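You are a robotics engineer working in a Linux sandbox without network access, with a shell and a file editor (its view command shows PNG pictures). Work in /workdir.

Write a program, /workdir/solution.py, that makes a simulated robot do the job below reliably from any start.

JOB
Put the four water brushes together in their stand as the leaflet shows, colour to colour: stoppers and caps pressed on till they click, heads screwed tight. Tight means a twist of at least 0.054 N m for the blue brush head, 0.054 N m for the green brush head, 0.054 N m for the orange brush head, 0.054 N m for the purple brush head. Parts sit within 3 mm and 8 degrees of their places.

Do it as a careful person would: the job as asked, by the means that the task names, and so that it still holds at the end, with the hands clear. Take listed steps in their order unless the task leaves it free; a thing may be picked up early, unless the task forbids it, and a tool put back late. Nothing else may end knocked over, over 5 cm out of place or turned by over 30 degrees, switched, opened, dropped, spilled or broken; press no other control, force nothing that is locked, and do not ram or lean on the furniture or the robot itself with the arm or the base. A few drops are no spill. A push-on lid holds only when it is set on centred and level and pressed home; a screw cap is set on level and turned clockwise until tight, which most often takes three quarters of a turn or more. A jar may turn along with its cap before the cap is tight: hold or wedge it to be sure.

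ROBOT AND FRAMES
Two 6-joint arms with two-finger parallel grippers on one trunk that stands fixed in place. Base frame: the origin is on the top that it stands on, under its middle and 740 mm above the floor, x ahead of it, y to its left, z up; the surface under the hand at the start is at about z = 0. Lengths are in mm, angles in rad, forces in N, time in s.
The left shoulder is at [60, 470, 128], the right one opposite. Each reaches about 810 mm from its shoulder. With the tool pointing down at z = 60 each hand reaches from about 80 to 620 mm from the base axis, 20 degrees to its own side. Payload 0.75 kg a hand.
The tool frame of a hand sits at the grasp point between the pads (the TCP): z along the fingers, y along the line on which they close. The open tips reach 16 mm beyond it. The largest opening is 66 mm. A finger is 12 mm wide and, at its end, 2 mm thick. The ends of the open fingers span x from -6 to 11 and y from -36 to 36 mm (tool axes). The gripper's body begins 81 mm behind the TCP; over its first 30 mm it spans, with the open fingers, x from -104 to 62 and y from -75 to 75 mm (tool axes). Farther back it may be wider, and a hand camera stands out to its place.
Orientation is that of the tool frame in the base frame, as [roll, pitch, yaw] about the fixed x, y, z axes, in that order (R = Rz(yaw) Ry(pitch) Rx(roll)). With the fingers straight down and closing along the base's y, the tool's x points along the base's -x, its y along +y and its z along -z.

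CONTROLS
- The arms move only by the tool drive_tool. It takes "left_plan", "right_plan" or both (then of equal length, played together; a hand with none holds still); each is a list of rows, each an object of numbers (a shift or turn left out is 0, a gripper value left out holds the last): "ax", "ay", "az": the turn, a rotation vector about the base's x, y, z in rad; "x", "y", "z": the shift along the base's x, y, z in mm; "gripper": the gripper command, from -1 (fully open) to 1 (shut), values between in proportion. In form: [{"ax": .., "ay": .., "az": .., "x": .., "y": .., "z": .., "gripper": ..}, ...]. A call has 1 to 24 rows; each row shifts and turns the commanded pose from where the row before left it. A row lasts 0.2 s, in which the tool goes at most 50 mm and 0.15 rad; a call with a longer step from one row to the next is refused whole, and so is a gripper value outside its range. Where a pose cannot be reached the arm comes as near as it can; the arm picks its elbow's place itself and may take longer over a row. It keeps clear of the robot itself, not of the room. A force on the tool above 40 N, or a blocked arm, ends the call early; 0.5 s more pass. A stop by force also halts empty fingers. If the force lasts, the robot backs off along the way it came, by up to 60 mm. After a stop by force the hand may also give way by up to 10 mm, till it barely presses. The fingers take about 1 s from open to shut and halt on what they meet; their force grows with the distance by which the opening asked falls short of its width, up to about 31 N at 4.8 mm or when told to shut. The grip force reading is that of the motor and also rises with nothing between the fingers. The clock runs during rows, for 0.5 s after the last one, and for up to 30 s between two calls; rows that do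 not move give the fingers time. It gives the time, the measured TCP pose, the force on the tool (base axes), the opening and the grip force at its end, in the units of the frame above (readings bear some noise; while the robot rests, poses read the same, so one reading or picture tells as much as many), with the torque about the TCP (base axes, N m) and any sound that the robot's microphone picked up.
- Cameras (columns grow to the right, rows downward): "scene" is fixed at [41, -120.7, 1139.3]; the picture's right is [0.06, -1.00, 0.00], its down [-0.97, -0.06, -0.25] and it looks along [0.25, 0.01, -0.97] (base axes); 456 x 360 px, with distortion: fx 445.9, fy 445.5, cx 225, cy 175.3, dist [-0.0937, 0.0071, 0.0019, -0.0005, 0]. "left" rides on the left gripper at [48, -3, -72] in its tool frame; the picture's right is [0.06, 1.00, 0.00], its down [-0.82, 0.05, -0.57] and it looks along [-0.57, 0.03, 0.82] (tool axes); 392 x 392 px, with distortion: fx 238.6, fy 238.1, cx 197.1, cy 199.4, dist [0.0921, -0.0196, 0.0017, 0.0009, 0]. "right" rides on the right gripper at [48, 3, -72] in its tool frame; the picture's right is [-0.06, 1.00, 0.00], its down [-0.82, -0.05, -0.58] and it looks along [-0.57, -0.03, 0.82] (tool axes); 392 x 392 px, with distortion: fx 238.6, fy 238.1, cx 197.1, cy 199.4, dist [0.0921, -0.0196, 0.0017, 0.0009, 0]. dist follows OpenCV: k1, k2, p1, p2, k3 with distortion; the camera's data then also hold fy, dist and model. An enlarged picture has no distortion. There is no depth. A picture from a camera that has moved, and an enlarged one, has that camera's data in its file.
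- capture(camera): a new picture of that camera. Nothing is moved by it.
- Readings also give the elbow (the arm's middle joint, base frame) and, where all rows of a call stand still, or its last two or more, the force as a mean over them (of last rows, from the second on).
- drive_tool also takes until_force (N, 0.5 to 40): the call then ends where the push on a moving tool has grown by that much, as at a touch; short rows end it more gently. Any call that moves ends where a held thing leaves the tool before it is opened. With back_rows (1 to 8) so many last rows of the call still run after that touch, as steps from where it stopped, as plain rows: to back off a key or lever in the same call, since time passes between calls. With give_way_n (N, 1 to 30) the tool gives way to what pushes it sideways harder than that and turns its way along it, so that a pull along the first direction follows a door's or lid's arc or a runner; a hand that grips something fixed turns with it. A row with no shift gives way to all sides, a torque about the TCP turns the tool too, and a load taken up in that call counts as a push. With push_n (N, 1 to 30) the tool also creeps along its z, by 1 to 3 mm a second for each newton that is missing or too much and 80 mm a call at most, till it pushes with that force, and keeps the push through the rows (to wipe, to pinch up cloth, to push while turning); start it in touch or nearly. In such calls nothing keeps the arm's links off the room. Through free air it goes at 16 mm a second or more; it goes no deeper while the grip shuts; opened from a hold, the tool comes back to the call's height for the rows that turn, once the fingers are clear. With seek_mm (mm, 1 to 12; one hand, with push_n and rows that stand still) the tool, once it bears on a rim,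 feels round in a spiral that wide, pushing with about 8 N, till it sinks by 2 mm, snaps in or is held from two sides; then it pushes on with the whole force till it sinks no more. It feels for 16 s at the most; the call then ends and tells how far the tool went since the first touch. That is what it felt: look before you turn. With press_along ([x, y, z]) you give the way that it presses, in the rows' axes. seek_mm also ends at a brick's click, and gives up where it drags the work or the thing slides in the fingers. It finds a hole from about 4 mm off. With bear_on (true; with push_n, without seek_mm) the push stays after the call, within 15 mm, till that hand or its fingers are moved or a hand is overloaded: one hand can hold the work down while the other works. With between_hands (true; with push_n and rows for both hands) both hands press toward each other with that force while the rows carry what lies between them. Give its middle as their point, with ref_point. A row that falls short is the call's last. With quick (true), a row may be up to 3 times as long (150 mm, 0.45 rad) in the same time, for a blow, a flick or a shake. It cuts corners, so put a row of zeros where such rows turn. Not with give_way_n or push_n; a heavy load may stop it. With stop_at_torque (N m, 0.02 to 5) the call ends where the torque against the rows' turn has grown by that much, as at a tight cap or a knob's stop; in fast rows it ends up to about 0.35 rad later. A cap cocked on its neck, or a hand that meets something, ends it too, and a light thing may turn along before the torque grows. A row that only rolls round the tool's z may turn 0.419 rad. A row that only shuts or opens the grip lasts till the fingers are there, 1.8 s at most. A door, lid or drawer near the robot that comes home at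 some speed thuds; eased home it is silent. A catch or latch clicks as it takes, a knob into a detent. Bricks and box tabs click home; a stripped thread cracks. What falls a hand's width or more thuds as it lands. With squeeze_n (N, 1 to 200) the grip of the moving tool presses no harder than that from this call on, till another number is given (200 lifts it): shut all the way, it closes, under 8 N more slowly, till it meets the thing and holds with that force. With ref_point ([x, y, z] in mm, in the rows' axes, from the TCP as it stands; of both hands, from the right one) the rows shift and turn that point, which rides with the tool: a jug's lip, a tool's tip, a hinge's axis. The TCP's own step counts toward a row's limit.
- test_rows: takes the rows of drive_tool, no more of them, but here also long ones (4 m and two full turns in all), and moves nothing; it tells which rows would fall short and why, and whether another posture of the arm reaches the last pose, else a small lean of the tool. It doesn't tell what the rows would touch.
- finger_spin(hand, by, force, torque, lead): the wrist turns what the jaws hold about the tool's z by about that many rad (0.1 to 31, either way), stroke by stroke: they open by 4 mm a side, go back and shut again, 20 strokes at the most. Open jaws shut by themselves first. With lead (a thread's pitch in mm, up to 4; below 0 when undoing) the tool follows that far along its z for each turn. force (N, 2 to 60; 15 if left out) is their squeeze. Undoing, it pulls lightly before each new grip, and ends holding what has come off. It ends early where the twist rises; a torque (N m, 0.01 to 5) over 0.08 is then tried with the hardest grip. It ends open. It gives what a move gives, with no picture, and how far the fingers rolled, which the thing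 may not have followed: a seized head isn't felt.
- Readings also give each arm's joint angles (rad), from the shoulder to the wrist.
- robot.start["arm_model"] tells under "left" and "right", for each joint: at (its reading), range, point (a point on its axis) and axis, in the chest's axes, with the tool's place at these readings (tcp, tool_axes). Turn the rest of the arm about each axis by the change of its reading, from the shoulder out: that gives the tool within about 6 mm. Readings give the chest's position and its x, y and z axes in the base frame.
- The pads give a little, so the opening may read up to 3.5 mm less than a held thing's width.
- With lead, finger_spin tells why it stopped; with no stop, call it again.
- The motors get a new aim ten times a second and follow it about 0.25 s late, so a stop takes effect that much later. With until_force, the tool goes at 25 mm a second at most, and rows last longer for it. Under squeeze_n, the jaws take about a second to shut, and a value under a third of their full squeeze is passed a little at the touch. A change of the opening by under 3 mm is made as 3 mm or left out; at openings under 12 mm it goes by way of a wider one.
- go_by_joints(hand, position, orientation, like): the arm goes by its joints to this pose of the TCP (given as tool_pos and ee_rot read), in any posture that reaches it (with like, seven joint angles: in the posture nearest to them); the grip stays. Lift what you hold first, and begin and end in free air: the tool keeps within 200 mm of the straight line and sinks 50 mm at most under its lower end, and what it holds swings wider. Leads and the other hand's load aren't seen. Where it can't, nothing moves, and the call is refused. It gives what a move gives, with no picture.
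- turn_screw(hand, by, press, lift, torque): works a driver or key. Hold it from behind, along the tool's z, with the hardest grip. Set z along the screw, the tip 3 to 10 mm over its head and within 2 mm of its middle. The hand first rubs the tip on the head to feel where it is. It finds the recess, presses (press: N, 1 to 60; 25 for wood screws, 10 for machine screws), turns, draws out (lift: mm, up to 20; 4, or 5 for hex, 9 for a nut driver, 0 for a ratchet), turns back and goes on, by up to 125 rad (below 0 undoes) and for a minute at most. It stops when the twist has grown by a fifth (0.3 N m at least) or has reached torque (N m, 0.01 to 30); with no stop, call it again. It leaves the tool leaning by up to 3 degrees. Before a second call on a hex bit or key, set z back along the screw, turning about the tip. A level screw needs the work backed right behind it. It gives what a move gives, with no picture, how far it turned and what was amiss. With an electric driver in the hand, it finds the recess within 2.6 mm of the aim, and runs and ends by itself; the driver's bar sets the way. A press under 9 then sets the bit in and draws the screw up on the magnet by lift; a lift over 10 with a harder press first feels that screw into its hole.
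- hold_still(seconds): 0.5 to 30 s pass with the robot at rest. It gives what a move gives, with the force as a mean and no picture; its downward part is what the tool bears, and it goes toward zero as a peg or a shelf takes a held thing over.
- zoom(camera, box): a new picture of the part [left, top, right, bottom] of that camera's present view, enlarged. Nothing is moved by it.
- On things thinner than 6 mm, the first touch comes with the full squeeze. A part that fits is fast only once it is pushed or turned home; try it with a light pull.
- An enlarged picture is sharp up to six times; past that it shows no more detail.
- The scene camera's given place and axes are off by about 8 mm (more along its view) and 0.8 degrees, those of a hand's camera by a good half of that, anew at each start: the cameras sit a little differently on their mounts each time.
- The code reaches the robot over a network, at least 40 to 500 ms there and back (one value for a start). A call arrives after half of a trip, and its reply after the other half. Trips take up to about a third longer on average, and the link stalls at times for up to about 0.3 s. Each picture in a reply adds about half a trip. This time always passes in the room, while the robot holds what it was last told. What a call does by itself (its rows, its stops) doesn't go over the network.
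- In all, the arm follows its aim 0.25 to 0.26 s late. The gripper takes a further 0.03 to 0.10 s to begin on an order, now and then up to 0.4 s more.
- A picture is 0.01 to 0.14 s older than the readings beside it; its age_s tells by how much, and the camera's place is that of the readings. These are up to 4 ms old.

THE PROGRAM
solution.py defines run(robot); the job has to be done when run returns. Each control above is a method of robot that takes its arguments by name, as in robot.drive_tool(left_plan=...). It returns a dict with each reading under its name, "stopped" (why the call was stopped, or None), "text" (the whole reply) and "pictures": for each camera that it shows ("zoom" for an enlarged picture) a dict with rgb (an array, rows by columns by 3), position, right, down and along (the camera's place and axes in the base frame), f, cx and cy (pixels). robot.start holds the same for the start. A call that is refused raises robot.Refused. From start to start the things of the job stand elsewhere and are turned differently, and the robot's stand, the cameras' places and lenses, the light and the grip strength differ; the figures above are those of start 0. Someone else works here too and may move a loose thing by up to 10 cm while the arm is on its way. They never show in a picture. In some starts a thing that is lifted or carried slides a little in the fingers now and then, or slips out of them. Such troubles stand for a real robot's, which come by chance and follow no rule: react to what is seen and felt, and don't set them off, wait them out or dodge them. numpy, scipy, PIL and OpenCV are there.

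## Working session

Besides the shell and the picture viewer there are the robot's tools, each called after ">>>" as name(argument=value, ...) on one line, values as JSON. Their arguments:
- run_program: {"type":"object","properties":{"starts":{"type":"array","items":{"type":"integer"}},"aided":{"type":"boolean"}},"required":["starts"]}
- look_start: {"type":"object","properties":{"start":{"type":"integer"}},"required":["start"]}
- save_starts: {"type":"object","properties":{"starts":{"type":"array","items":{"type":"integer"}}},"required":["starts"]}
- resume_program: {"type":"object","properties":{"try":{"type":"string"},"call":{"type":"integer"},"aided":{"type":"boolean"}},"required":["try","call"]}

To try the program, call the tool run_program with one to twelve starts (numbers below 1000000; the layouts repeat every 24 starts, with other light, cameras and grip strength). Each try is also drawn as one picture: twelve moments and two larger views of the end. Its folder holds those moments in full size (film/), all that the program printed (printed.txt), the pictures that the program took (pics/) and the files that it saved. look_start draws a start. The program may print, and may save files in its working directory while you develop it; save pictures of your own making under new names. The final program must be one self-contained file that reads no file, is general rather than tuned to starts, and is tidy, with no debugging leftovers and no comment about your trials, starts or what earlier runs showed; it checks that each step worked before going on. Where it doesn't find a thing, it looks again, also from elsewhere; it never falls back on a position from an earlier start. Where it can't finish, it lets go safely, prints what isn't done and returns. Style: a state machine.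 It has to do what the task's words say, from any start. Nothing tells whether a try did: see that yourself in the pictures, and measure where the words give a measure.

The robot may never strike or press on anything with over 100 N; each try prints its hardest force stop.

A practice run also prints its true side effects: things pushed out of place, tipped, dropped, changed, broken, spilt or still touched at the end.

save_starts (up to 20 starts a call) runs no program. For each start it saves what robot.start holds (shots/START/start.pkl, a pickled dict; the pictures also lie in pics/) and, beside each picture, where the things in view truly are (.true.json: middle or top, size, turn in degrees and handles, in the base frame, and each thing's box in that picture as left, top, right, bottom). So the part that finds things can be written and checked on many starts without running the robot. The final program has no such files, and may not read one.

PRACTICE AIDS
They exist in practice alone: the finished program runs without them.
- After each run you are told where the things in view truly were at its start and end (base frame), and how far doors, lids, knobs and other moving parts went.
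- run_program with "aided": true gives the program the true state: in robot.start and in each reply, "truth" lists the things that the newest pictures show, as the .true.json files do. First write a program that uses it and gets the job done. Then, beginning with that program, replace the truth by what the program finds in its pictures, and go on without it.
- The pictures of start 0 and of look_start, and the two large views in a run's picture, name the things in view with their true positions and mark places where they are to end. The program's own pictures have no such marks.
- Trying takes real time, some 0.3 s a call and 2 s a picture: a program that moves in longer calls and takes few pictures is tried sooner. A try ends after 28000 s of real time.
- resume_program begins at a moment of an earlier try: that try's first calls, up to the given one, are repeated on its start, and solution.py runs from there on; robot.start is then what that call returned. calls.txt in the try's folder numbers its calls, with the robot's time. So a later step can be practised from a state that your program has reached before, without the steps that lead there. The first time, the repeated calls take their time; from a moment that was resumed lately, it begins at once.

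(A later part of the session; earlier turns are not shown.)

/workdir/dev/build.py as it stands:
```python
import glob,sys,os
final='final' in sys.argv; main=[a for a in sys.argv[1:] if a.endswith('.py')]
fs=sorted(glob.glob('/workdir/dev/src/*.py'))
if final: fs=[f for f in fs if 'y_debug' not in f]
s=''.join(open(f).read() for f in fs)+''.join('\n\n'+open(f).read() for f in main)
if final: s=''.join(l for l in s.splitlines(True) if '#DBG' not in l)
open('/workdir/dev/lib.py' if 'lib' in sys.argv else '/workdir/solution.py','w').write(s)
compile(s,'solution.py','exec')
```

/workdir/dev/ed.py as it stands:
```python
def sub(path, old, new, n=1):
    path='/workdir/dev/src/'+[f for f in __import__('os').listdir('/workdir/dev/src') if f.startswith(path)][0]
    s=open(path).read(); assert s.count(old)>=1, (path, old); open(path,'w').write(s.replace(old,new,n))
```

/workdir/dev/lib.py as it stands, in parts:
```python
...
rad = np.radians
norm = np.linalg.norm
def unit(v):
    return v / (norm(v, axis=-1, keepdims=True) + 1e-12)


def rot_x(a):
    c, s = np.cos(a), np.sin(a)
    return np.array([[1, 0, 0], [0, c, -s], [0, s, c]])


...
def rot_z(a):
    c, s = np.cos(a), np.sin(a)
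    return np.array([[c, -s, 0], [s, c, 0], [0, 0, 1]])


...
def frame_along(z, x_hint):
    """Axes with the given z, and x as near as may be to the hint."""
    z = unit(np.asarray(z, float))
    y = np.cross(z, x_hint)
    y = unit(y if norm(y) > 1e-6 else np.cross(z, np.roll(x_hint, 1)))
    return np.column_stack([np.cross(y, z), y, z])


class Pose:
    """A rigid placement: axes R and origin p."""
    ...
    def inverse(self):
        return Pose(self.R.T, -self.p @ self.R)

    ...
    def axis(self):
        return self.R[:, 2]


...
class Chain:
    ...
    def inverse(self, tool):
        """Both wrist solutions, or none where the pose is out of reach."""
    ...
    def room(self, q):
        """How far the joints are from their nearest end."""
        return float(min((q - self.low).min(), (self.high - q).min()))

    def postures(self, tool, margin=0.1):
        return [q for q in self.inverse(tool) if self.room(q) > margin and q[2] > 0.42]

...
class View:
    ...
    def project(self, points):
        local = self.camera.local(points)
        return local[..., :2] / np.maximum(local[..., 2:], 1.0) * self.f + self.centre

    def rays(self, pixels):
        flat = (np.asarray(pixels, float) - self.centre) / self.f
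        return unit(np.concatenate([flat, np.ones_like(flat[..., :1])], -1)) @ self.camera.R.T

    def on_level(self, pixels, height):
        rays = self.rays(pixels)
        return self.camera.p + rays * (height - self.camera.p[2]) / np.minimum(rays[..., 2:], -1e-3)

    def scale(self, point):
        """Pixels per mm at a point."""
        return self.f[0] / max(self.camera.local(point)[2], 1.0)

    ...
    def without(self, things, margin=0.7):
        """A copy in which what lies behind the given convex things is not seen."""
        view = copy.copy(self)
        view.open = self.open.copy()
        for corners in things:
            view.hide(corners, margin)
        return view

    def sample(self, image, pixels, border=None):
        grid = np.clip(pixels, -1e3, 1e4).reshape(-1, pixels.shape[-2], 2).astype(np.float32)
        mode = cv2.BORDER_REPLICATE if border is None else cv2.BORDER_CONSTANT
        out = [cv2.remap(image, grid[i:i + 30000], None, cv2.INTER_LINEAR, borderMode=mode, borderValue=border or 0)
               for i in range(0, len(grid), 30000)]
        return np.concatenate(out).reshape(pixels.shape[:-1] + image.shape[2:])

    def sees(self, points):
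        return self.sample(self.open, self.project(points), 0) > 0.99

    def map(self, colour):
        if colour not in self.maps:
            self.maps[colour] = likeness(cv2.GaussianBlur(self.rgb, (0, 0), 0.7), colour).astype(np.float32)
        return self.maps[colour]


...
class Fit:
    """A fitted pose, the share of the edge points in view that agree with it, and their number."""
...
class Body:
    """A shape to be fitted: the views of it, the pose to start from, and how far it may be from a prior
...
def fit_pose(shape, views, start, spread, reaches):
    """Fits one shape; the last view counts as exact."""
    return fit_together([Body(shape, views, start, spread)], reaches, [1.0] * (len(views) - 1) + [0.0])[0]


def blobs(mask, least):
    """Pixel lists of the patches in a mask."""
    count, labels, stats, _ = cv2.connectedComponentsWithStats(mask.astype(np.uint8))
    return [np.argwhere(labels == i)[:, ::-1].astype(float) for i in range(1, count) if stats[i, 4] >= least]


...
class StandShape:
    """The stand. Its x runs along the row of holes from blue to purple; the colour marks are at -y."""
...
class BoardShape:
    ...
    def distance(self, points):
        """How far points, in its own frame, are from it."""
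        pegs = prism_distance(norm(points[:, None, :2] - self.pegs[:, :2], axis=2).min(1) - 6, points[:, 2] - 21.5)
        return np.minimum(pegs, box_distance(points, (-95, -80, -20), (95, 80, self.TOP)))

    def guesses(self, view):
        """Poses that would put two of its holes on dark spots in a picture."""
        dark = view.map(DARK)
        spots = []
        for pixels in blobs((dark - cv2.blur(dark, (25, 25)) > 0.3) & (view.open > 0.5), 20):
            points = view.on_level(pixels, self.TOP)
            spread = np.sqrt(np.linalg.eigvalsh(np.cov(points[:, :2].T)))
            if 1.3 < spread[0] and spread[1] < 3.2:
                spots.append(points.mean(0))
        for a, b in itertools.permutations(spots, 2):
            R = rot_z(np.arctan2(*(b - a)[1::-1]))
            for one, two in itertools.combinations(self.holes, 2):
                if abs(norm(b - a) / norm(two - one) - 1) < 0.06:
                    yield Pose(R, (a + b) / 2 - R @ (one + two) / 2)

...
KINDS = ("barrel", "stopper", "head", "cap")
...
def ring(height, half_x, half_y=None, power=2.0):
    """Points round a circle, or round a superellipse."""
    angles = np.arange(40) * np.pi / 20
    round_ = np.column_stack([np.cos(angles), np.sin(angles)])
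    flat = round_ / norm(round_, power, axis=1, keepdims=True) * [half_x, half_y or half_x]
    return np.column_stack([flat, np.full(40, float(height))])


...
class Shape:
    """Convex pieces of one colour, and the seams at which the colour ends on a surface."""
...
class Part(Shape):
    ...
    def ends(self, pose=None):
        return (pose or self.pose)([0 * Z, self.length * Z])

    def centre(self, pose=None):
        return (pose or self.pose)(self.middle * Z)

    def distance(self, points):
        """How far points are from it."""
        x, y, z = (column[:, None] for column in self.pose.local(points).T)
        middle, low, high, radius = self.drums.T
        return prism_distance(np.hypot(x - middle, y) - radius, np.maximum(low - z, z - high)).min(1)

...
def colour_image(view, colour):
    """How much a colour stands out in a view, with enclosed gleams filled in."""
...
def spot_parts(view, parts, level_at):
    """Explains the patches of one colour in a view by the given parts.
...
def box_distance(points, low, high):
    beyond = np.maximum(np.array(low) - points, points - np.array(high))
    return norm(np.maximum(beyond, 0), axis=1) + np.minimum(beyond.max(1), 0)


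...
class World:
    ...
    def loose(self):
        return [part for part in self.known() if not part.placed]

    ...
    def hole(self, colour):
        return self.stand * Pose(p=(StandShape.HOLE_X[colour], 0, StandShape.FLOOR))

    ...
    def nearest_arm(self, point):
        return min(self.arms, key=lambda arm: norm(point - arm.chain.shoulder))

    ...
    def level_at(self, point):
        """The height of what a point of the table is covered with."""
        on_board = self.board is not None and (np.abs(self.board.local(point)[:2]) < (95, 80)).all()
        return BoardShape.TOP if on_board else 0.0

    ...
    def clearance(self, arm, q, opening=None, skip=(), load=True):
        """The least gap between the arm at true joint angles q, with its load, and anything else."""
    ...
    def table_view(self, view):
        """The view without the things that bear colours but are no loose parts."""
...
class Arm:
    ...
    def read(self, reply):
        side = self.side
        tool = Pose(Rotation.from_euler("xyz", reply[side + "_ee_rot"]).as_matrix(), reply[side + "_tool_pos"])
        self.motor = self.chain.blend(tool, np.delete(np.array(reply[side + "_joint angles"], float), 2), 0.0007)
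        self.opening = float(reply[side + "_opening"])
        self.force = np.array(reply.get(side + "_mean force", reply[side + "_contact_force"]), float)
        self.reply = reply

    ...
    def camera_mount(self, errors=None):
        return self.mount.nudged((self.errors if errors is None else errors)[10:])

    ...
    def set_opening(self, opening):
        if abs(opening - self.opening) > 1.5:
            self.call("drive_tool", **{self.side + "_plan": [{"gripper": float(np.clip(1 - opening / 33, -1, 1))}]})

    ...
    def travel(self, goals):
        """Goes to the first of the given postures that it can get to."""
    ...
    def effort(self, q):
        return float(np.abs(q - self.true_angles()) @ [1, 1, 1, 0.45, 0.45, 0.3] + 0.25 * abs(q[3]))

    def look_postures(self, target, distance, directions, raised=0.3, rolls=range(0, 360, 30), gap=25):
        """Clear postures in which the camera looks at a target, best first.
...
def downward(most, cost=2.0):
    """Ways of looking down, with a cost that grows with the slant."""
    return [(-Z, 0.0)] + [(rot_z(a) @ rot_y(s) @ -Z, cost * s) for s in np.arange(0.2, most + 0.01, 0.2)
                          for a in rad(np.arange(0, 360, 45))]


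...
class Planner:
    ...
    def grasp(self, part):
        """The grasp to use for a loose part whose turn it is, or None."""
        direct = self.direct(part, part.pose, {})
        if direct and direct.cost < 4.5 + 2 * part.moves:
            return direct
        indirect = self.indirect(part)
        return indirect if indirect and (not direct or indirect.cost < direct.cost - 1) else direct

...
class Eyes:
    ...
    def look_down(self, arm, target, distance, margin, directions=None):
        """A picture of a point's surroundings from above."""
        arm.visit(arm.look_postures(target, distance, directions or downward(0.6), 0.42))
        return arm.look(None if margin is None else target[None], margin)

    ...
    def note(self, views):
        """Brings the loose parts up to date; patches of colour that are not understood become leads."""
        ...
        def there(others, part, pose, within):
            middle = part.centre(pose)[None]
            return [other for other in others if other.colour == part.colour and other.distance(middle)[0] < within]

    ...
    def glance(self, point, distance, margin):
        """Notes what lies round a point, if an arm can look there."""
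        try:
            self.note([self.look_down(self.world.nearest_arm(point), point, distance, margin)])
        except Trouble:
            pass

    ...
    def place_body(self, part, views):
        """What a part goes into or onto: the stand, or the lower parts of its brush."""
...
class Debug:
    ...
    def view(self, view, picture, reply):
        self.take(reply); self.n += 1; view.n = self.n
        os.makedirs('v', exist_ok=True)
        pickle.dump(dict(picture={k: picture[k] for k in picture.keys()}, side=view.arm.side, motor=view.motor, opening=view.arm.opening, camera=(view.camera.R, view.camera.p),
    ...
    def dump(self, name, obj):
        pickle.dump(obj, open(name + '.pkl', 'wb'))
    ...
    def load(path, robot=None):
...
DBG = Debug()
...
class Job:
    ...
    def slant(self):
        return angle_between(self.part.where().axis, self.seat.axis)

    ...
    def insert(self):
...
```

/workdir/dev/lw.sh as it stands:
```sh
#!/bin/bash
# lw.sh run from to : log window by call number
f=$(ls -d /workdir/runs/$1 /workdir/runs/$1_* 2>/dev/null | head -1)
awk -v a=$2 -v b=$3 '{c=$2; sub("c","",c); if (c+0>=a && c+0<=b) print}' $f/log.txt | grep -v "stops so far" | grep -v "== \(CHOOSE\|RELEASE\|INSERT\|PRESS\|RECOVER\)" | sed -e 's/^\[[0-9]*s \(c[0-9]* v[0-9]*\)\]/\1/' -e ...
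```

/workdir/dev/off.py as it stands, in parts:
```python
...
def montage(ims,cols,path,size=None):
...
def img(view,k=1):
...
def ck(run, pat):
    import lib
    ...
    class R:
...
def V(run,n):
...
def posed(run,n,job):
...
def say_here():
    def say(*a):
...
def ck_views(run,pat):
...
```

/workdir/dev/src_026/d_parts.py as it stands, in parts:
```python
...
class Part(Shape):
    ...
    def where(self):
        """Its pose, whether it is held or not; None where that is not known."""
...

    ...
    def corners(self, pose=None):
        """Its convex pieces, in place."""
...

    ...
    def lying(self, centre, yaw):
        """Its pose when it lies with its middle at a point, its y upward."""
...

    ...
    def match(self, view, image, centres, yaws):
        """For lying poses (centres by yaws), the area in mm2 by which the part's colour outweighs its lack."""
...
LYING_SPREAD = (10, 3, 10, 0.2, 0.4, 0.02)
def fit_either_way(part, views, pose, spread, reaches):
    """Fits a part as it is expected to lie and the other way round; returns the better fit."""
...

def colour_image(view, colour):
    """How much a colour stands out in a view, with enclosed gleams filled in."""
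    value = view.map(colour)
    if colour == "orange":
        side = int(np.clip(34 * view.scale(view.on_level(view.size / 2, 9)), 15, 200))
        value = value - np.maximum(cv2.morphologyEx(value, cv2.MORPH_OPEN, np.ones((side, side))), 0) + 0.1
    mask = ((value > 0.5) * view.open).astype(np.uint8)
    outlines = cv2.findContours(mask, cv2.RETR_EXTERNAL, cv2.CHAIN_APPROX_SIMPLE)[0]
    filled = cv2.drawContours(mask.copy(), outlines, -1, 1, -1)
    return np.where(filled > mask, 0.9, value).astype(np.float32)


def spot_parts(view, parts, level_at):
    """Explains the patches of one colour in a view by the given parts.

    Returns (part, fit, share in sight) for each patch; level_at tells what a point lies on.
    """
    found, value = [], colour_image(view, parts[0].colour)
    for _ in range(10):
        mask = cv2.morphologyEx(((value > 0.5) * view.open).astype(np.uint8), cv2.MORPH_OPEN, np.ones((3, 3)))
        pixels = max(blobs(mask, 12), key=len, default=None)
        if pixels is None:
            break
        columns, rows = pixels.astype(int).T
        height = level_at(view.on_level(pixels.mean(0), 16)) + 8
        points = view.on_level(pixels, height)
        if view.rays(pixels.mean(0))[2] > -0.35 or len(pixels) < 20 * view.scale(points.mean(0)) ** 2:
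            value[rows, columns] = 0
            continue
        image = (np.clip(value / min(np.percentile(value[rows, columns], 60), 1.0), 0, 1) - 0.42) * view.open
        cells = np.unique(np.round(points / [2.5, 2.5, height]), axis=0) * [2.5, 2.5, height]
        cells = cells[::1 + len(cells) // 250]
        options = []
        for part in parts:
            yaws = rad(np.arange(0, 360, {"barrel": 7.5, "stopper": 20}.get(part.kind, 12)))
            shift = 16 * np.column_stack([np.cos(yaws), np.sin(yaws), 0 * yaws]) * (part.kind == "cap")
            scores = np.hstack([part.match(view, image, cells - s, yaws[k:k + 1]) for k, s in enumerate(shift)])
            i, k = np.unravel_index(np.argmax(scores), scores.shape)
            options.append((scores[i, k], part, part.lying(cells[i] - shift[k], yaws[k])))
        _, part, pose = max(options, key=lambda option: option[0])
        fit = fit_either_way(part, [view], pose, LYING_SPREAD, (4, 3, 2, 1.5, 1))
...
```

View /workdir/my/m.png

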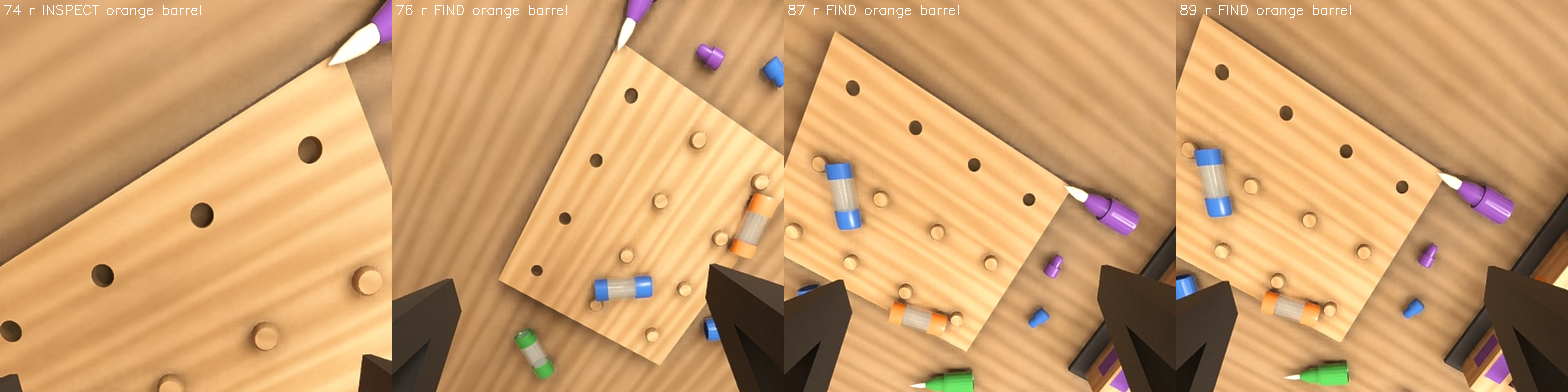

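```bash
cd /workdir/dev; cat > /tmp/t.py <<'E'
import sys; sys.path.insert(0,'/workdir/dev')
from off import *
np.set_printoptions(precision=2,suppress=True)
run='029_start12'
job=ck(run,'0111_CHOOSE'); w=job.world; say_here()
ims=[];maps=[]
for n in list(range(20,35))+[76]:
    v=w.table_view(posed(run,n,job))
    P=np.array([[396,106,8.]])
    if v.sees(P[None]).all() or n in (76,27):
        parts=[p for p in w.parts.values() if p.colour=='orange']
        print(n,[(p.kind,round(f.share,2),round(s,2),p.centre(f.pose).round()) for p,f,s in spot_parts(v,parts,w.level_at)])
        ims.append(img(v)); maps.append(colour_image(v,'orange')*200*v.open)
        px=v.project(P)[0].astype(int)
        if n not in (76,27): print(v.rgb[px[1],px[0]], np.median(v.rgb.reshape(-1,3),0))
montage(ims+maps,len(ims),'/workdir/my/m.png',392)
E
python3 /tmp/t.py
```

```text
24 [('head', 0.0, 1.0, array([248.,  75.,   8.])), ('cap', 0.0, 1.0, array([365.,  86.,   8.])), ('stopper', 0.0, 1.0, array([438., 122.,   8.]))]
[255. 245. 175.] [254. 205. 146.]
25 [('head', 0.0, 1.0, array([430., 112.,   8.])), ('stopper', 0.0, 1.0, array([420., 130.,   8.])), ('stopper', 0.0, 0.31, array([368., 100.,   8.]))]
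[253. 227. 158.] [250. 197. 139.]
27 [('head', np.float64(0.52), 0.34, array([ 412., -218.,   21.])), ('barrel', 0.0, 0.36, array([ 268., -192.,   22.]))]
76 [('cap', np.float64(0.93), 1.0, array([ 407., -234.,   22.])), ('barrel', 0.0, 1.0, array([ 268., -348.,   22.])), ('barrel', np.float64(0.66), 1.0, array([ 270., -254.,   42.])), ('barrel', np.float64(0.61), 0.73, array([ 386., -314.,   47.])), ('barrel', 0.0, 1.0, array([ 368., -335.,   22.])), ('barrel', np.float64(0.56), 0.89, array([ 389., -229.,   21.])), ('cap', 0.0, 1.0, array([ 301., -361.,   22.]))]
```

View /workdir/my/m.png

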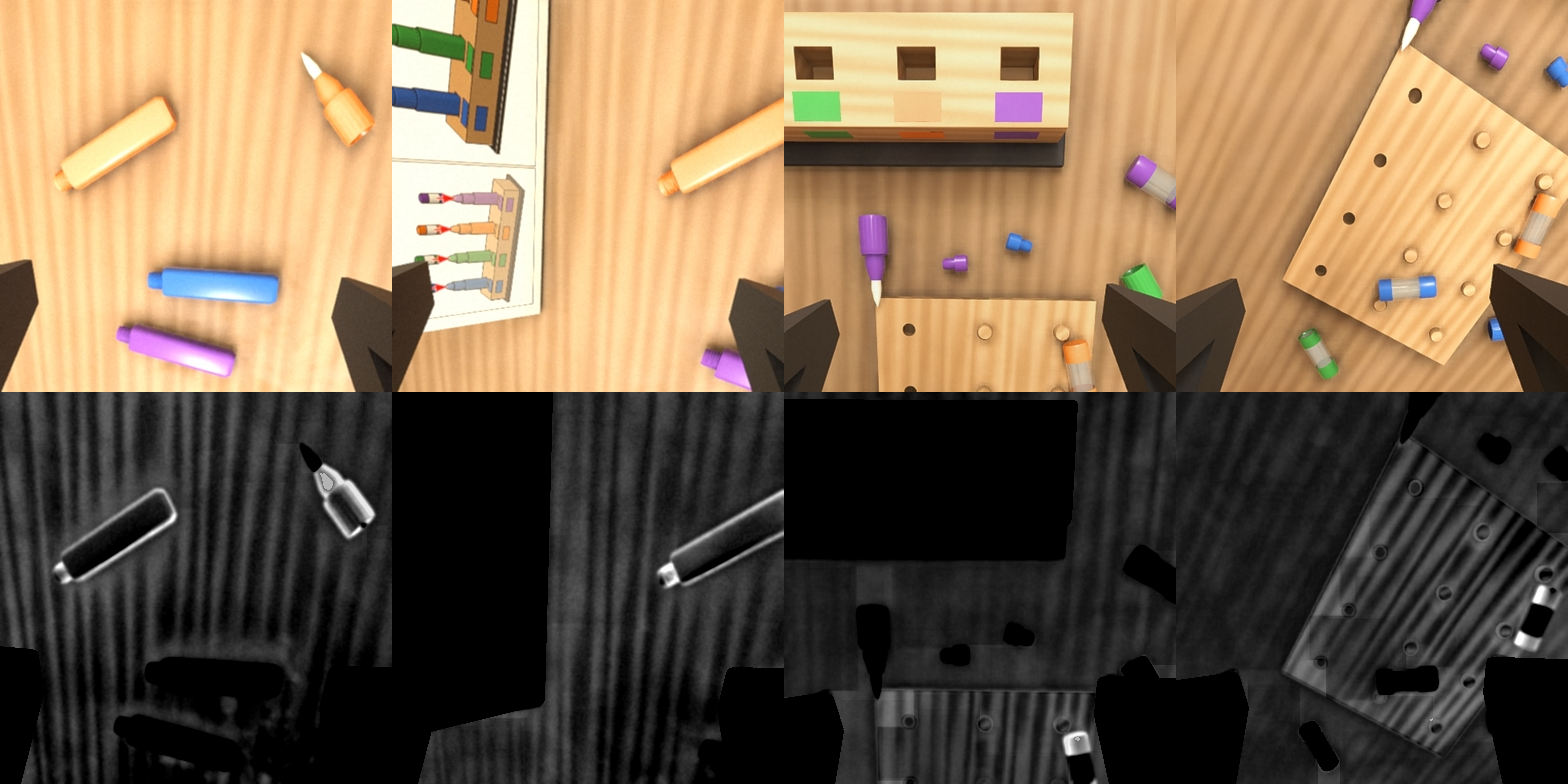

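```bash
cd /workdir/dev; cat > bench3.py <<'E'
"""bench3.py [colour] : spot_parts on all survey views against the truth"""
from off import *
import multiprocessing, re
COL=sys.argv[1] if len(sys.argv)>1 else 'orange'
def one(run):
    DBG.say=lambda *a: None
    f=sorted(glob.glob(f'/workdir/runs/{run}/ck/*CHOOSE*'))[0]
    job,n=ck_views(run,os.path.basename(f)[:-4]); w=job.world; out=[]
    parts=[p for p in w.parts.values() if p.colour==COL]
    truth={p.kind:np.array(DBG.truth[k]['centre'],float) for p in parts if (k:=COL+(' ' if p.kind=='stopper' else ' brush ')+p.kind) in DBG.truth}
    for k in range(1,n+1):
        v=posed(run,k,job)
        if not v.tag.startswith('SURVEY'): continue
        v=w.table_view(v); got=spot_parts(v,parts,w.level_at)
        hit={}
        for p,f,s in got:
            c=p.ends(f.pose).mean(0); ok=p.kind in truth and norm((c-truth[p.kind])[:2])<16
            if ok: hit[p.kind]=max(hit.get(p.kind,0),f.share*s)
            else: out.append((run,k,p.kind,'false' if min(norm(c-t) for t in truth.values())>45 else 'wrong',f.share*s))
        for p in parts:
            if p.kind in truth and v.sees((truth[p.kind]+ring(0,p.length/2))[None]).all(): out.append((run,k,p.kind,'true',hit.get(p.kind,0)))
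    return out
if __name__=='__main__':
    cv2.setNumThreads(1)
    runs=[os.path.basename(r) for R in ('026','029','03?','04?') for r in sorted(glob.glob(f'/workdir/runs/{R}_start*'))]+['024_start7','024_start9']
    runs=[r for r in runs if glob.glob(f'/workdir/runs/{r}/ck/*SURVEY*') and V(r,1).d['truth']]
    with multiprocessing.Pool(2) as P: r=sum(P.map(one,runs),[])
    pickle.dump(r,open('/tmp/bench3.pkl','wb'))
    for kind in KINDS:
        t=np.array([x[4] for x in r if x[2]==kind and x[3]=='true'])
        print(kind,len(t),'found %.2f'%(t>0.5).mean(),'good %.2f'%(t>0.75).mean(),'false>.5',sum(x[2]==kind and x[3]=='false' and x[4]>0.5 for x in r),'wrong>.5',sum(x[2]==kind and x[3]=='wrong' and x[4]>0.5 for x in r),'false leads',sum(x[2]==kind and x[3]=='false' for x in r))
    print([(x[0][1:3]+'_'+x[0][9:],x[1],x[2][:2],round(x[4],2)) for x in r if x[3]=='true' and x[4]<0.5])
    print([(x[0][1:3]+'_'+x[0][9:],x[1],x[2][:2],x[3][0],round(float(x[4]),2)) for x in r if x[3]!='true' and x[4]>0.5])
E
time python3 bench3.py | sed 's/np.float64//g'
```

```text
barrel 13 found 0.77 good 0.77 false>.5 2 wrong>.5 0 false leads 59
stopper 33 found 0.73 good 0.73 false>.5 1 wrong>.5 0 false leads 4
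head 25 found 0.92 good 0.92 false>.5 0 wrong>.5 0 false leads 33
cap 34 found 1.00 good 0.97 false>.5 0 wrong>.5 0 false leads 8
[('26_5', 28, 'st', 0), ('26_6', 29, 'st', 0), ('29_11', 27, 'st', 0), ('29_12', 24, 'ba', 0), ('29_12', 24, 'he', 0), ('29_12', 30, 'st', 0), ('29_12', 32, 'st', 0), ('29_15', 22, 'ba', 0), ('29_15', 29, 'he', 0), ('29_16', 22, 'st', 0), ('29_16', 23, 'ba', 0), ('29_16', 23, 'st', 0), ('24_9', 27, 'st', 0), ('24_9', 28, 'st', 0)]
[('29_15', 28, 'ba', 'f', 0.6), ('29_3', 28, 'st', 'f', 0.59), ('29_3', 29, 'ba', 'f', 0.54)]
real	0m31.523s
user	0m41.464s
sys	0m0.862s
```

```bash
cd /workdir/dev; cat > miss3.py <<'E'
from off import *
r=pickle.load(open('/tmp/bench3.pkl','rb')); ims=[];maps=[]; DBG.say=lambda *a:None
for run,k,kind,what,s in r:
    if what=='true' and s<0.5:
        f=sorted(glob.glob(f'/workdir/runs/{run}/ck/*CHOOSE*'))[0]; job=ck(run,os.path.basename(f)[:-4])
        v=job.world.table_view(posed(run,k,job)); c=np.array(DBG.truth['orange'+(' ' if kind=='stopper' else ' brush ')+kind]['centre'],float)
        px=v.project(c[None])[0]; h=int((60 if kind=='barrel' else 40 if kind=='head' else 22)*v.scale(c))
        cut=lambda a: cv2.resize(cv2.getRectSubPix(np.clip(a,0,255).astype(np.uint8),(2*h,2*h),tuple(px.tolist())),(200,200),interpolation=cv2.INTER_CUBIC)
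        ims.append(cut(v.rgb)); maps.append(cut(colour_image(v,'orange')*200))
n=7; out=[]
for i in range(0,len(ims),n): out+=(ims[i:i+n]+[ims[0]*0]*n)[:n]+(maps[i:i+n]+[maps[0]*0]*n)[:n]
montage(out,n,'/workdir/my/m.png')
E
python3 miss3.py
```

```text
(no output)
```

View /workdir/my/m.png

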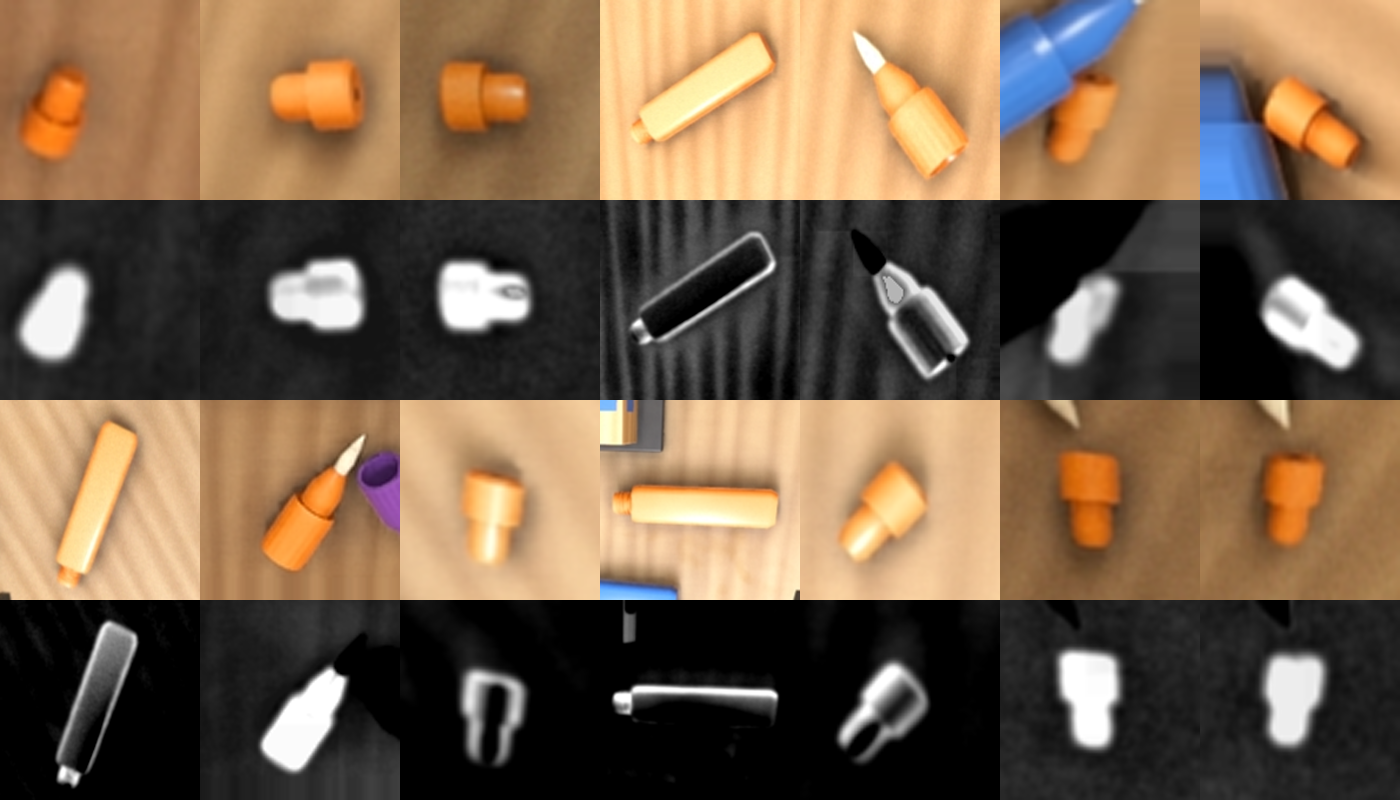

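```bash
cd /workdir/dev; cat > /tmp/e1.py <<'E'
from ed import sub
s=open('src/d_parts.py').read()
i=s.index('def colour_image'); 
s=s[:i]+'''def colour_image(view, colour):
    """How much a colour stands out in a view, with the gleams on its patches filled in."""
    value = view.map(colour)
    if colour == "orange":
        side = int(np.clip(33 * view.scale(view.on_level(view.size / 2, 9)), 10, 110)) * 2 + 1
        value = value + 0.1 - cv2.medianBlur((np.clip(value, 0, 0.55) * 200).astype(np.uint8), side) / 200
    mask = ((value > 0.5) * view.open).astype(np.uint8)
    joined = cv2.morphologyEx(mask, cv2.MORPH_CLOSE, np.ones((5, 5)))
    outlines = cv2.findContours(joined, cv2.RETR_EXTERNAL, cv2.CHAIN_APPROX_SIMPLE)[0]
    enclosed, spanned = cv2.drawContours(mask.copy(), outlines, -1, 1, -1), np.zeros_like(mask)
    for outline in outlines:
        cv2.fillConvexPoly(spanned, cv2.convexHull(outline), 1)
    return np.where((enclosed | spanned & (view.rgb[..., 0] > 238)) > mask, 0.9, value).astype(np.float32)


def explain_patch(view, image, cells, parts):
    """The part that best explains a patch of colour, which covers the given cells of the table, and its fit."""
    guesses = []
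    for part in parts:
        yaws = rad(np.arange(0, 360, {"barrel": 7.5, "stopper": 20}.get(part.kind, 12)))
        shift = 16 * np.column_stack([np.cos(yaws), np.sin(yaws), 0 * yaws]) * (part.kind == "cap")
        scores = np.hstack([part.match(view, image, cells - s, yaws[k:k + 1]) for k, s in enumerate(shift)])
        i, k = np.unravel_index(np.argmax(scores), scores.shape)
        guesses.append((scores[i, k], part, part.lying(cells[i] - shift[k], yaws[k])))
    guesses.sort(key=lambda guess: -guess[0])
    top, best_part, best = guesses[0][0], guesses[0][1], Fit(guesses[0][2])
    for score, part, pose in guesses:
        if best.share < 0.75 and score > 0.6 * top:
            fit = fit_either_way(part, [view], pose, LYING_SPREAD, (4, 3, 2, 1.5, 1))
            best_part, best = (part, fit) if fit.share > max(0.5, best.share + 0.1) else (best_part, best)
    return best_part, best


def spot_parts(view, parts, level_at):
    """Explains the patches of one colour in a view by the given parts.

    Returns (part, fit, share in sight) for each patch; level_at tells what a point lies on.
    """
    found, value = [], colour_image(view, parts[0].colour)
    for _ in range(14):
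        mask = cv2.morphologyEx(((value > 0.5) * view.open).astype(np.uint8), cv2.MORPH_OPEN, np.ones((3, 3)))
        pixels = max(blobs(mask, 12), key=lambda patch: (view.sample(value, patch[None]) - 0.5).sum(), default=None)
        if pixels is None:
            break
        columns, rows = pixels.astype(int).T
        height = level_at(view.on_level(pixels.mean(0), 16)) + 8
        points = view.on_level(pixels, height)
        if view.rays(pixels.mean(0))[2] > -0.35 or len(pixels) < 20 * view.scale(points.mean(0)) ** 2:
            value[rows, columns] = 0
            continue
        image = (np.clip(value / min(np.percentile(value[rows, columns], 60), 1.0), 0, 1) - 0.42) * view.open
        cells = np.unique(np.round(points / [2.5, 2.5, height]), axis=0) * [2.5, 2.5, height]
        part, fit = explain_patch(view, image, cells[::1 + len(cells) // 250], parts)
        found.append((part, fit, float(view.sees(np.vstack(part.corners(fit.pose))[None]).mean())))
        rest = view.without(part.corners(fit.pose), 2.5).open > 0.5
        if rest[rows, columns].mean() > 0.8 or fit.share == 0:
            rest[rows, columns] = False
        value = value * rest
    return found
'''
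open('src/d_parts.py','w').write(s)
sub('d2_','np.sqrt(np.linalg.eigvalsh(np.cov(points[:, :2].T)))','np.sqrt(np.abs(np.linalg.eigvalsh(np.cov(points[:, :2].T))))')
E
PYTHONPATH=. python3 /tmp/e1.py; python3 build.py lib; python3 bench3.py | sed 's/np.float64//g';  python3 bench3.py blue | sed 's/np.float64//g'
```

```text
barrel 13 found 1.00 good 0.92 false>.5 0 wrong>.5 0 false leads 3
stopper 33 found 1.00 good 0.97 false>.5 0 wrong>.5 0 false leads 1
head 25 found 1.00 good 1.00 false>.5 0 wrong>.5 0 false leads 2
cap 34 found 1.00 good 0.97 false>.5 0 wrong>.5 0 false leads 1
[]
[]
barrel 19 found 1.00 good 1.00 false>.5 0 wrong>.5 1 false leads 0
stopper 28 found 0.96 good 0.93 false>.5 0 wrong>.5 2 false leads 0
head 33 found 1.00 good 1.00 false>.5 0 wrong>.5 2 false leads 0
cap 28 found 0.96 good 0.96 false>.5 0 wrong>.5 0 false leads 0
[('26_1', 33, 'ca', 0), ('29_13', 29, 'st', 0)]
[('26_5', 23, 'he', 'w', 0.57), ('26_5', 26, 'st', 'w', 0.54), ('29_12', 29, 'st', 'w', 0.56), ('29_15', 24, 'ba', 'w', 0.68), ('29_17', 24, 'he', 'w', 0.51)]
```

```bash
cd /workdir/dev; (./lw.sh 029_start2 290 325; echo;  ./lw.sh 029_start18 310 333; echo; ./lw.sh 029_start13 306 326;  ./lw.sh 029_start13 490 545) | grep -v "noted\|height\|truth" | cut -c1-200
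```

```text
c294 v72 measured blue stopper 0.97 156 [4.31 0.88 1.04] [-0.51 0.86 -0.02]
c294 v72 plan right False across -1 -30.00 3 17.00 0.28 [ 2.5 0. 12.53] [0.12 0.79 1.15 0.46 1.44 1.04]
c294 v72 == TAKE blue stopper
c301 v73 aimed blue stopper 0.99 79 [ 0.88 -0.14 0.22] [0.05 0. 0.82]
c304 v73 shut 10.40 32.70 [ 0.11 -0.11 0.77] [-1.47 -0.24 1.9 ]
c306 v73 TROUBLE: the fingers missed the blue stopper
c306 v73 == INSPECT blue stopper
c312 v75 measured blue stopper 0.93 147 [ 4.8 1.35 -1.19] [-0.57 0.82 0.04]
c312 v75 plan right False across 1 -30.00 3 17.00 0.28 [ 2.5 0. 13.3] [ 0.11 0.83 1.09 0.49 1.53 -2.17]
c312 v75 == TAKE blue stopper
c316 v76 aimed blue stopper 0.92 65 [-0.52 0.75 0.38] [ 0.01 -0.01 -1.15]
c321 v76 shut 10.40 33.00 [-0.38 -0.1 -1.73] [-11.73 -0.79 5.14]
c323 v76 TROUBLE: the fingers missed the blue stopper
c323 v76 == INSPECT green stopper

c314 v75 measured blue stopper 1.00 161 [-1.48 3.01 0.99] [-0.73 -0.68 -0.02]
c314 v75 plan right True across 1 22.00 16 21.00 0.68 [ 2.5 0. 12.57] [-0.4 -0.33 2.78 0.65 0.63 1.47]
c314 v75 == TAKE blue stopper
c318 v76 aimed blue stopper 0.98 81 [0.6 0.29 0.3 ] [ 0. -0.05 0.77]
c321 v76 reply drive_tool right ["right hand out of reach, approached as far as the arm can: row 1 (row 1: the arm would meet the robot's body; short by 6.0 mm and 0.0 ra
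c321 v76 TROUBLE: a move was stopped (right hand out of reach, approached as far as the arm can: row 1 (row 1: the arm would meet the robot's body; short by 6.0 mm and 0.
c321 v76 == INSPECT blue stopper
c327 v78 measured blue stopper 0.91 148 [-0.96 2.94 0.07] [-0.73 -0.68 -0.02]
c327 v78 plan right True across 1 22.00 16 21.00 1.15 [ 2.5 0. 12.58] [-0.4 -0.33 2.78 -2.49 -0.63 -1.68]
c327 v78 == TAKE blue stopper
c331 v79 aimed blue stopper 0.98 81 [-0.38 0.99 0.56] [-0. -0. -0.08]
c332 v79 reply drive_tool right ["right hand out of reach, approached as far as the arm can: row 4 (row 4: the arm would meet the robot's body; short by 3.0 mm and 0.0 ra
c332 v79 TROUBLE: a move was stopped (right hand out of reach, approached as far as the arm can: row 4 (row 4: the arm would meet the robot's body; short by 3.0 mm and 0.
c332 v79 == FIND green stopper

c312 v70 measured purple cap 0.86 48 [ 1.62 -2.95 3.31] [-0.97 0.16 -0.16]
c312 v70 measured blue stopper 0.96 100 [-1.03 -2.95 -0.48] [-0.01 0.09 1. ]
c312 v70 plan right True across 1 60.00 16 21.00 1.08 [ 2.5 0. 12.19] [ 0.53 -0.03 2.41 0.64 0.64 -1.55]
c312 v70 == TAKE blue stopper
c316 v71 aimed blue stopper 0.48 32 [0.06 1.5 0.08] [-0.01 -0.65 -0.32]
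c316 v71 TROUBLE: the blue stopper has moved
c316 v71 == INSPECT blue stopper
c322 v73 measured purple cap 0.91 62 [-0.41 -3. 0.99] [-0.99 0.16 -0.01]
c322 v73 measured blue stopper 0.81 92 [ 0.28 -1.37 -0.69] [-0.05 -0.06 1. ]
c322 v73 plan right True across 1 60.00 16 21.00 1.11 [ 2.5 0. 13.39] [ 0.44 -0.04 2.49 0.98 0.62 -1.95]
c322 v73 == TAKE blue stopper
c325 v74 aimed blue stopper 0.45 29 [-1.12 -0.38 0.2 ] [-0.11 -0.04 -0.02]
c325 v74 TROUBLE: the blue stopper has moved
c325 v74 == INSPECT green stopper
c490 v105 measured purple cap 0.93 69 [-0.09 -2.61 0.37] [-0.99 0.16 -0.01]
c490 v105 measured blue stopper 0.82 84 [ 0.28 -3.84 -1.34] [-0.08 0.19 0.98]
c490 v105 plan right True across 1 60.00 16 21.00 1.05 [ 2.5 0. 13.2] [ 0.56 0.08 2.22 0.41 0.9 -1.79]
c490 v105 == TAKE blue stopper
c494 v106 aimed blue stopper 0.50 34 [-2.16 2.69 0.1 ] [ 0.57 -0.52 -0.64]
c497 v106 shut 10.40 32.80 [-0.82 -0.19 -0.38] [ 2.42 -0.41 5.09]
c499 v106 == LINE_UP blue stopper
c511 v109 held 0.94 116 [ -0.09 -0.46 1.71 -11.88 0.56 -0.06] place 0.95 209 [ 0.25 0.29 0.99 -0.25 -0.62 0.81] slack [0.48 0.12 0.22 0.55]
c511 v109 TROUBLE: the blue stopper sits askew in the fingers
c513 v109 == LAY_ASIDE blue stopper
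c513 v109 TROUBLE: no place to lay the blue stopper
c513 v109 == LINE_UP blue stopper
c526 v112 held 0.91 109 [ 0.26 0.07 0.03 0.22 -0.49 0.18] place 0.86 172 [-0.45 0.2 0.05 0.21 0.46 0.23] slack [ 0.25 1.19 1.3 -1.86]
c526 v112 miss [ 0.81 -1.12 -6.2 ] 0.88
c532 v112 settled [ 0.25 -0.21 -2.48] 6
c533 v112 stage 2.00 [-0.46 0.78 4.82] [ 9. 15.2 1.1] 10.40
c534 v112 press 12 [ 0.32 -0.5 0.71] [1.67 3.45 8.47] 10.40
c535 v112 press 20 [ 1.27 -0.9 0.56] [-4.21 -8.17 9.12] 10.40
c536 v112 press 28 [ 1.15 -0.82 0.29] [-0.25 -0.2 16.42] 10.40
c537 v112 reply drive_tool right ['heard: snap']
c537 v112 press 36 [ 0.84 -1.24 -0.69] [ 0.03 -0.17 20.91] heard: snap 10.40
c544 v114 == CHECK blue stopper
c544 v114 seating blue stopper 0.95 63 place 0.85 78
c544 v114 sits [ 0.17 0.05 0.22 0.38 -0.48 -1.05]
c544 v114 == INSPECT blue head
```

```bash
cd /workdir/dev; cat > /tmp/e1.py <<'E'
from ed import sub
# looking from further away, or with the other arm
sub('f_arm','''    def look_postures(self, target, distance, directions, raised=0.3, rolls=range(0, 360, 30), gap=25):
        """Clear postures in which the camera looks at a target, best first.

        directions: (way of looking, cost) pairs. raised: how far above the picture's middle the target is.
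        """
        mount, found = self.camera_mount().inverse(), []
        for direction, cost in directions:
            for roll in rolls:
                R = frame_along(direction, X) @ rot_z(rad(roll)) @ rot_x(-raised)
                tool = Pose(R, target - distance * unit(direction)) * mount
                found += [(cost + self.effort(q), q) for q in self.chain.postures(tool, 0.15)]
        for _, q in sorted(found, key=lambda item: item[0]):
            if self.world.clearance(self, q) > gap:
                yield q
''','''    def look_postures(self, target, distance, directions, raised):
        """Clear postures in which the camera looks at a target: the best at a distance, then some from farther off.

        directions: (way of looking, cost) pairs. raised: how far above the picture's middle the target is.
        """
        mount = self.camera_mount().inverse()
        for more in (0, 55, 120):
            found = []
            for (direction, cost), roll in itertools.product(directions, range(0, 360, 30)):
                R = frame_along(direction, X) @ rot_z(rad(roll)) @ rot_x(-raised)
                tool = Pose(R, target - (distance + more) * unit(direction)) * mount
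                found += [(cost + self.effort(q), q) for q in self.chain.postures(tool, 0.15)]
            found.sort(key=lambda item: item[0])
            yield from itertools.islice((q for _, q in found if self.world.clearance(self, q) > 23), 2)
''')
sub('h_eyes','''        arm.travel(itertools.chain.from_iterable(
            itertools.islice(arm.look_postures(target, distance, found, 0.25, gap=22), 2) for distance in (190, 250, 320)))
''','''        arm.travel(arm.look_postures(target, 190, found, 0.25))
''')
sub('h_eyes','''    # -- the stand
''','''    def look_at_table(self, part, target, distance, margin):
        """A picture of where a part may lie; after each failure it is taken by the other camera, or at a slant."""
        arm = self.world.nearest_arm(target)
        arm = arm.other if part.failures % 4 == 2 else arm
        directions = downward(0.6, -2.0 if part.failures % 4 == 3 else 2.0)
        try:
            return self.look_down(arm, target, distance, margin, directions)
        except Trouble:
            return self.look_down(arm.other, target, distance, margin, directions)

    # -- the stand
''')
sub('h_eyes','''"""A picture of where a part may lie; after each failure it is taken by the other camera, or at a slant."""''','''"""A picture of where a part may lie; after failures it is taken by the other camera, or at a slant."""''')
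sub('h_eyes','self.glance(point, 220, 70)','self.glance(part, point, 220, 70)')
sub('h_eyes','self.glance(near * [1, 1, 0], 340, 150)','self.glance(part, near * [1, 1, 0], 340, 150)')
sub('h_eyes','def glance(self, point, distance, margin):','def glance(self, part, point, distance, margin):')
sub('h_eyes','self.note([self.look_down(self.world.nearest_arm(point), point, distance, margin)])','self.note([self.look_at_table(part, point, distance, margin)])')
sub('h_eyes','arm, margin, distance = world.nearest_arm(part.centre()), part.length / 2 + 28, 155 + 0.8 * part.length','margin, distance = part.length / 2 + 28, 155 + 0.8 * part.length')
sub('h_eyes','first = self.look_down(arm, target, distance, margin)','first = self.look_at_table(part, target, distance, margin)')
sub('h_eyes','self.look_down(arm, target, distance, margin, ways)','self.look_down(first.arm, target, distance, margin, ways)')
sub('h_eyes','''                self.leads.append((part.colour, target))
                part.pose = None
''','''                part.mistaken.append(target)
                part.pose = None
''')
sub('h_eyes','''            if score > 0.5 and part not in fresh''','''            elsewhere = part.pose is not None and not there([part], part, pose, 12)
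            doubts = elsewhere + sum(norm(point - part.centre(pose)) < 40 for point in part.mistaken)
            if score > min(0.5 + 0.12 * doubts, 0.86) and part not in fresh''')
sub('d_parts','self.tried, self.watched = [], []','self.tried, self.watched, self.mistaken = [], [], []')
sub('h_eyes','''        start = fit_pose(part, views[:-1], part.pose''','''        upright = abs(part.pose.axis[2]) > 0.75
        shape = part.above(self.world.level_at(part.centre())) if upright else part
        start = fit_pose(shape, views[:-1], part.pose''')
sub('h_eyes','fit = fit_pose(part, views[-1:], start, spread','fit = fit_pose(shape, views[-1:], start, spread')
sub('h_eyes','''        shape, place = Shape(part.colour, part.pieces, part.seams, StandShape.TOP + 2), self.place_body(part, views)
        body = Body(shape, masked, seat, (2, 2, 5, 0.04, 0.04, 0.04))
''','''        place = self.place_body(part, views)
        body = Body(part.above(StandShape.TOP + 2), masked, seat, (2, 2, 5, 0.04, 0.04, 0.04))
''')
sub('d_parts','''    def edges(self, view, pose):
        """The outline as''','''    def above(self, level):
        """The shape as it shows when it stands in a hole."""
        return Shape(self.colour, self.pieces, self.seams, level)

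    def edges(self, view, pose):
        """The outline as''')
# other work
sub('e_world','''        found += [box_distance(points, *box) for box in self.OTHER_WORK]
''','''        round_part = [55 - part.distance(points) for part in self.loose() if part in skip]  # where one lies, the table is free
        found += [np.max([box_distance(points, *self.LOW_THINGS), *round_part], 0), box_distance(points, *self.TALL_THINGS)]
''')
sub('e_world','''    OTHER_WORK = (((230, 378, 0), (720, 1500, 40)), ((450, 450, 0), (720, 1500, 270)))
''','''    LOW_THINGS, TALL_THINGS = ((230, 378, 0), (720, 1500, 40)), ((450, 450, 0), (720, 1500, 270))  # of other work
''')
sub('g_plans','3 * max(0, 0.35 - arm.chain.room(q))\n            + 0.1 * abs(q[3])','3 * max(0, 0.35 - arm.chain.room(q))\n            + 12 * max(0, q[2] - 2.5) + 0.1 * abs(q[3])')
sub('g_plans','(wrist or elbow straight, joints near their ends)','(stretched, folded, joints near their ends)')
sub('z_job','''        if abs(arm.opening + 1.5 - plan.hold.width) > 3:
''','''        widest = plan.hold.width if plan.direct else max(plan.hold.width, 2 * part.radius)
        if not plan.hold.width - 4.5 < arm.opening < widest + 1.5:
''')
sub('z_job','''        arm.set_opening(part.hold.width + 8)
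        part.pose = part.lying''','''        arm.set_opening(arm.opening + 9.5)
        part.pose = part.lying''')
E
PYTHONPATH=. python3 /tmp/e1.py; python3 build.py lib; cat > /tmp/t.py <<'E'
import sys; sys.path.insert(0,'/workdir/dev')
from off import *
np.set_printoptions(precision=2,suppress=True)
for r,c in (('029_start10','0169_RECOVER'),('029_start18','0314_TAKE'),('029_start2','0294_TAKE')):
    job=ck(r,c); p=job.planner.grasp(job.part); print(p and (p.direct,p.cost,p.arm.side,p.hold.height,np.degrees(p.hold.tilt),p.posture))
E
python3 /tmp/t.py; ./lw.sh 029_start18 495 503; ./lw.sh 029_start18 555 558;  ./lw.sh 026_start4 958 964
```

```text
(True, np.float64(0.357549218813111), 'left', 50, np.float64(29.999999999999996), array([0.39, 0.33, 1.99, 0.02, 1.35, 0.06]))
(True, np.float64(3.2789688567329844), 'right', 16, np.float64(2.0), array([-0.19, -0.13,  2.52,  0.21,  0.9 ,  2.06]))
(False, np.float64(0.28257133815228785), 'right', 3, np.float64(-29.999999999999996), array([0.12, 0.79, 1.15, 0.46, 1.44, 1.04]))
c497 v107 settled [ 0.37 -0.37 0.14] 4
c498 v107 stage 2.00 [-2.92 2.12 8.9 ] [3. 2.4 7.3] 10.40
c499 v107 pushed 2.00 [-1.38 1.26 8.78] [6.77 5.7 7.46] 10.40
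c501 v107 TROUBLE: the purple stopper is caught on a rim
c503 v107 == LINE_UP purple stopper
c556 v116 measured blue stopper 0.97 155 [-2.03 3.53 0.64] [-0.73 -0.68 -0.02]
c556 v116 height 0.52
c556 v116 plan right True across 1 12.00 16 21.00 1.22 [ 2.5 0. 12.08] [-0.2 -0.31 2.71 0.31 0.64 1.95]
c556 v116 == TAKE blue stopper
c557 v116 TROUBLE: no clear way
c557 v116 == INSPECT blue stopper
c959 v175 noted ['green cap'] unknown [] leads 1
c962 v176 measured green cap 0.94 201 [-3.81 1.38 -0.94] [ 0.11 -0.99 -0. ]
c962 v176 height -0.93
c962 v176 plan right True across 1 22.00 28 27.00 1.04 [2.5 0. 9.34] [0.9 0.97 0.76 0.3 1.15 2.27]
c962 v176 == TAKE green cap
c963 v176 TROUBLE: no clear way
c963 v176 == INSPECT green cap
```

```bash
cd /workdir/dev; python3 build.py; grep -c "" ../solution.py
```

```text
2452
```

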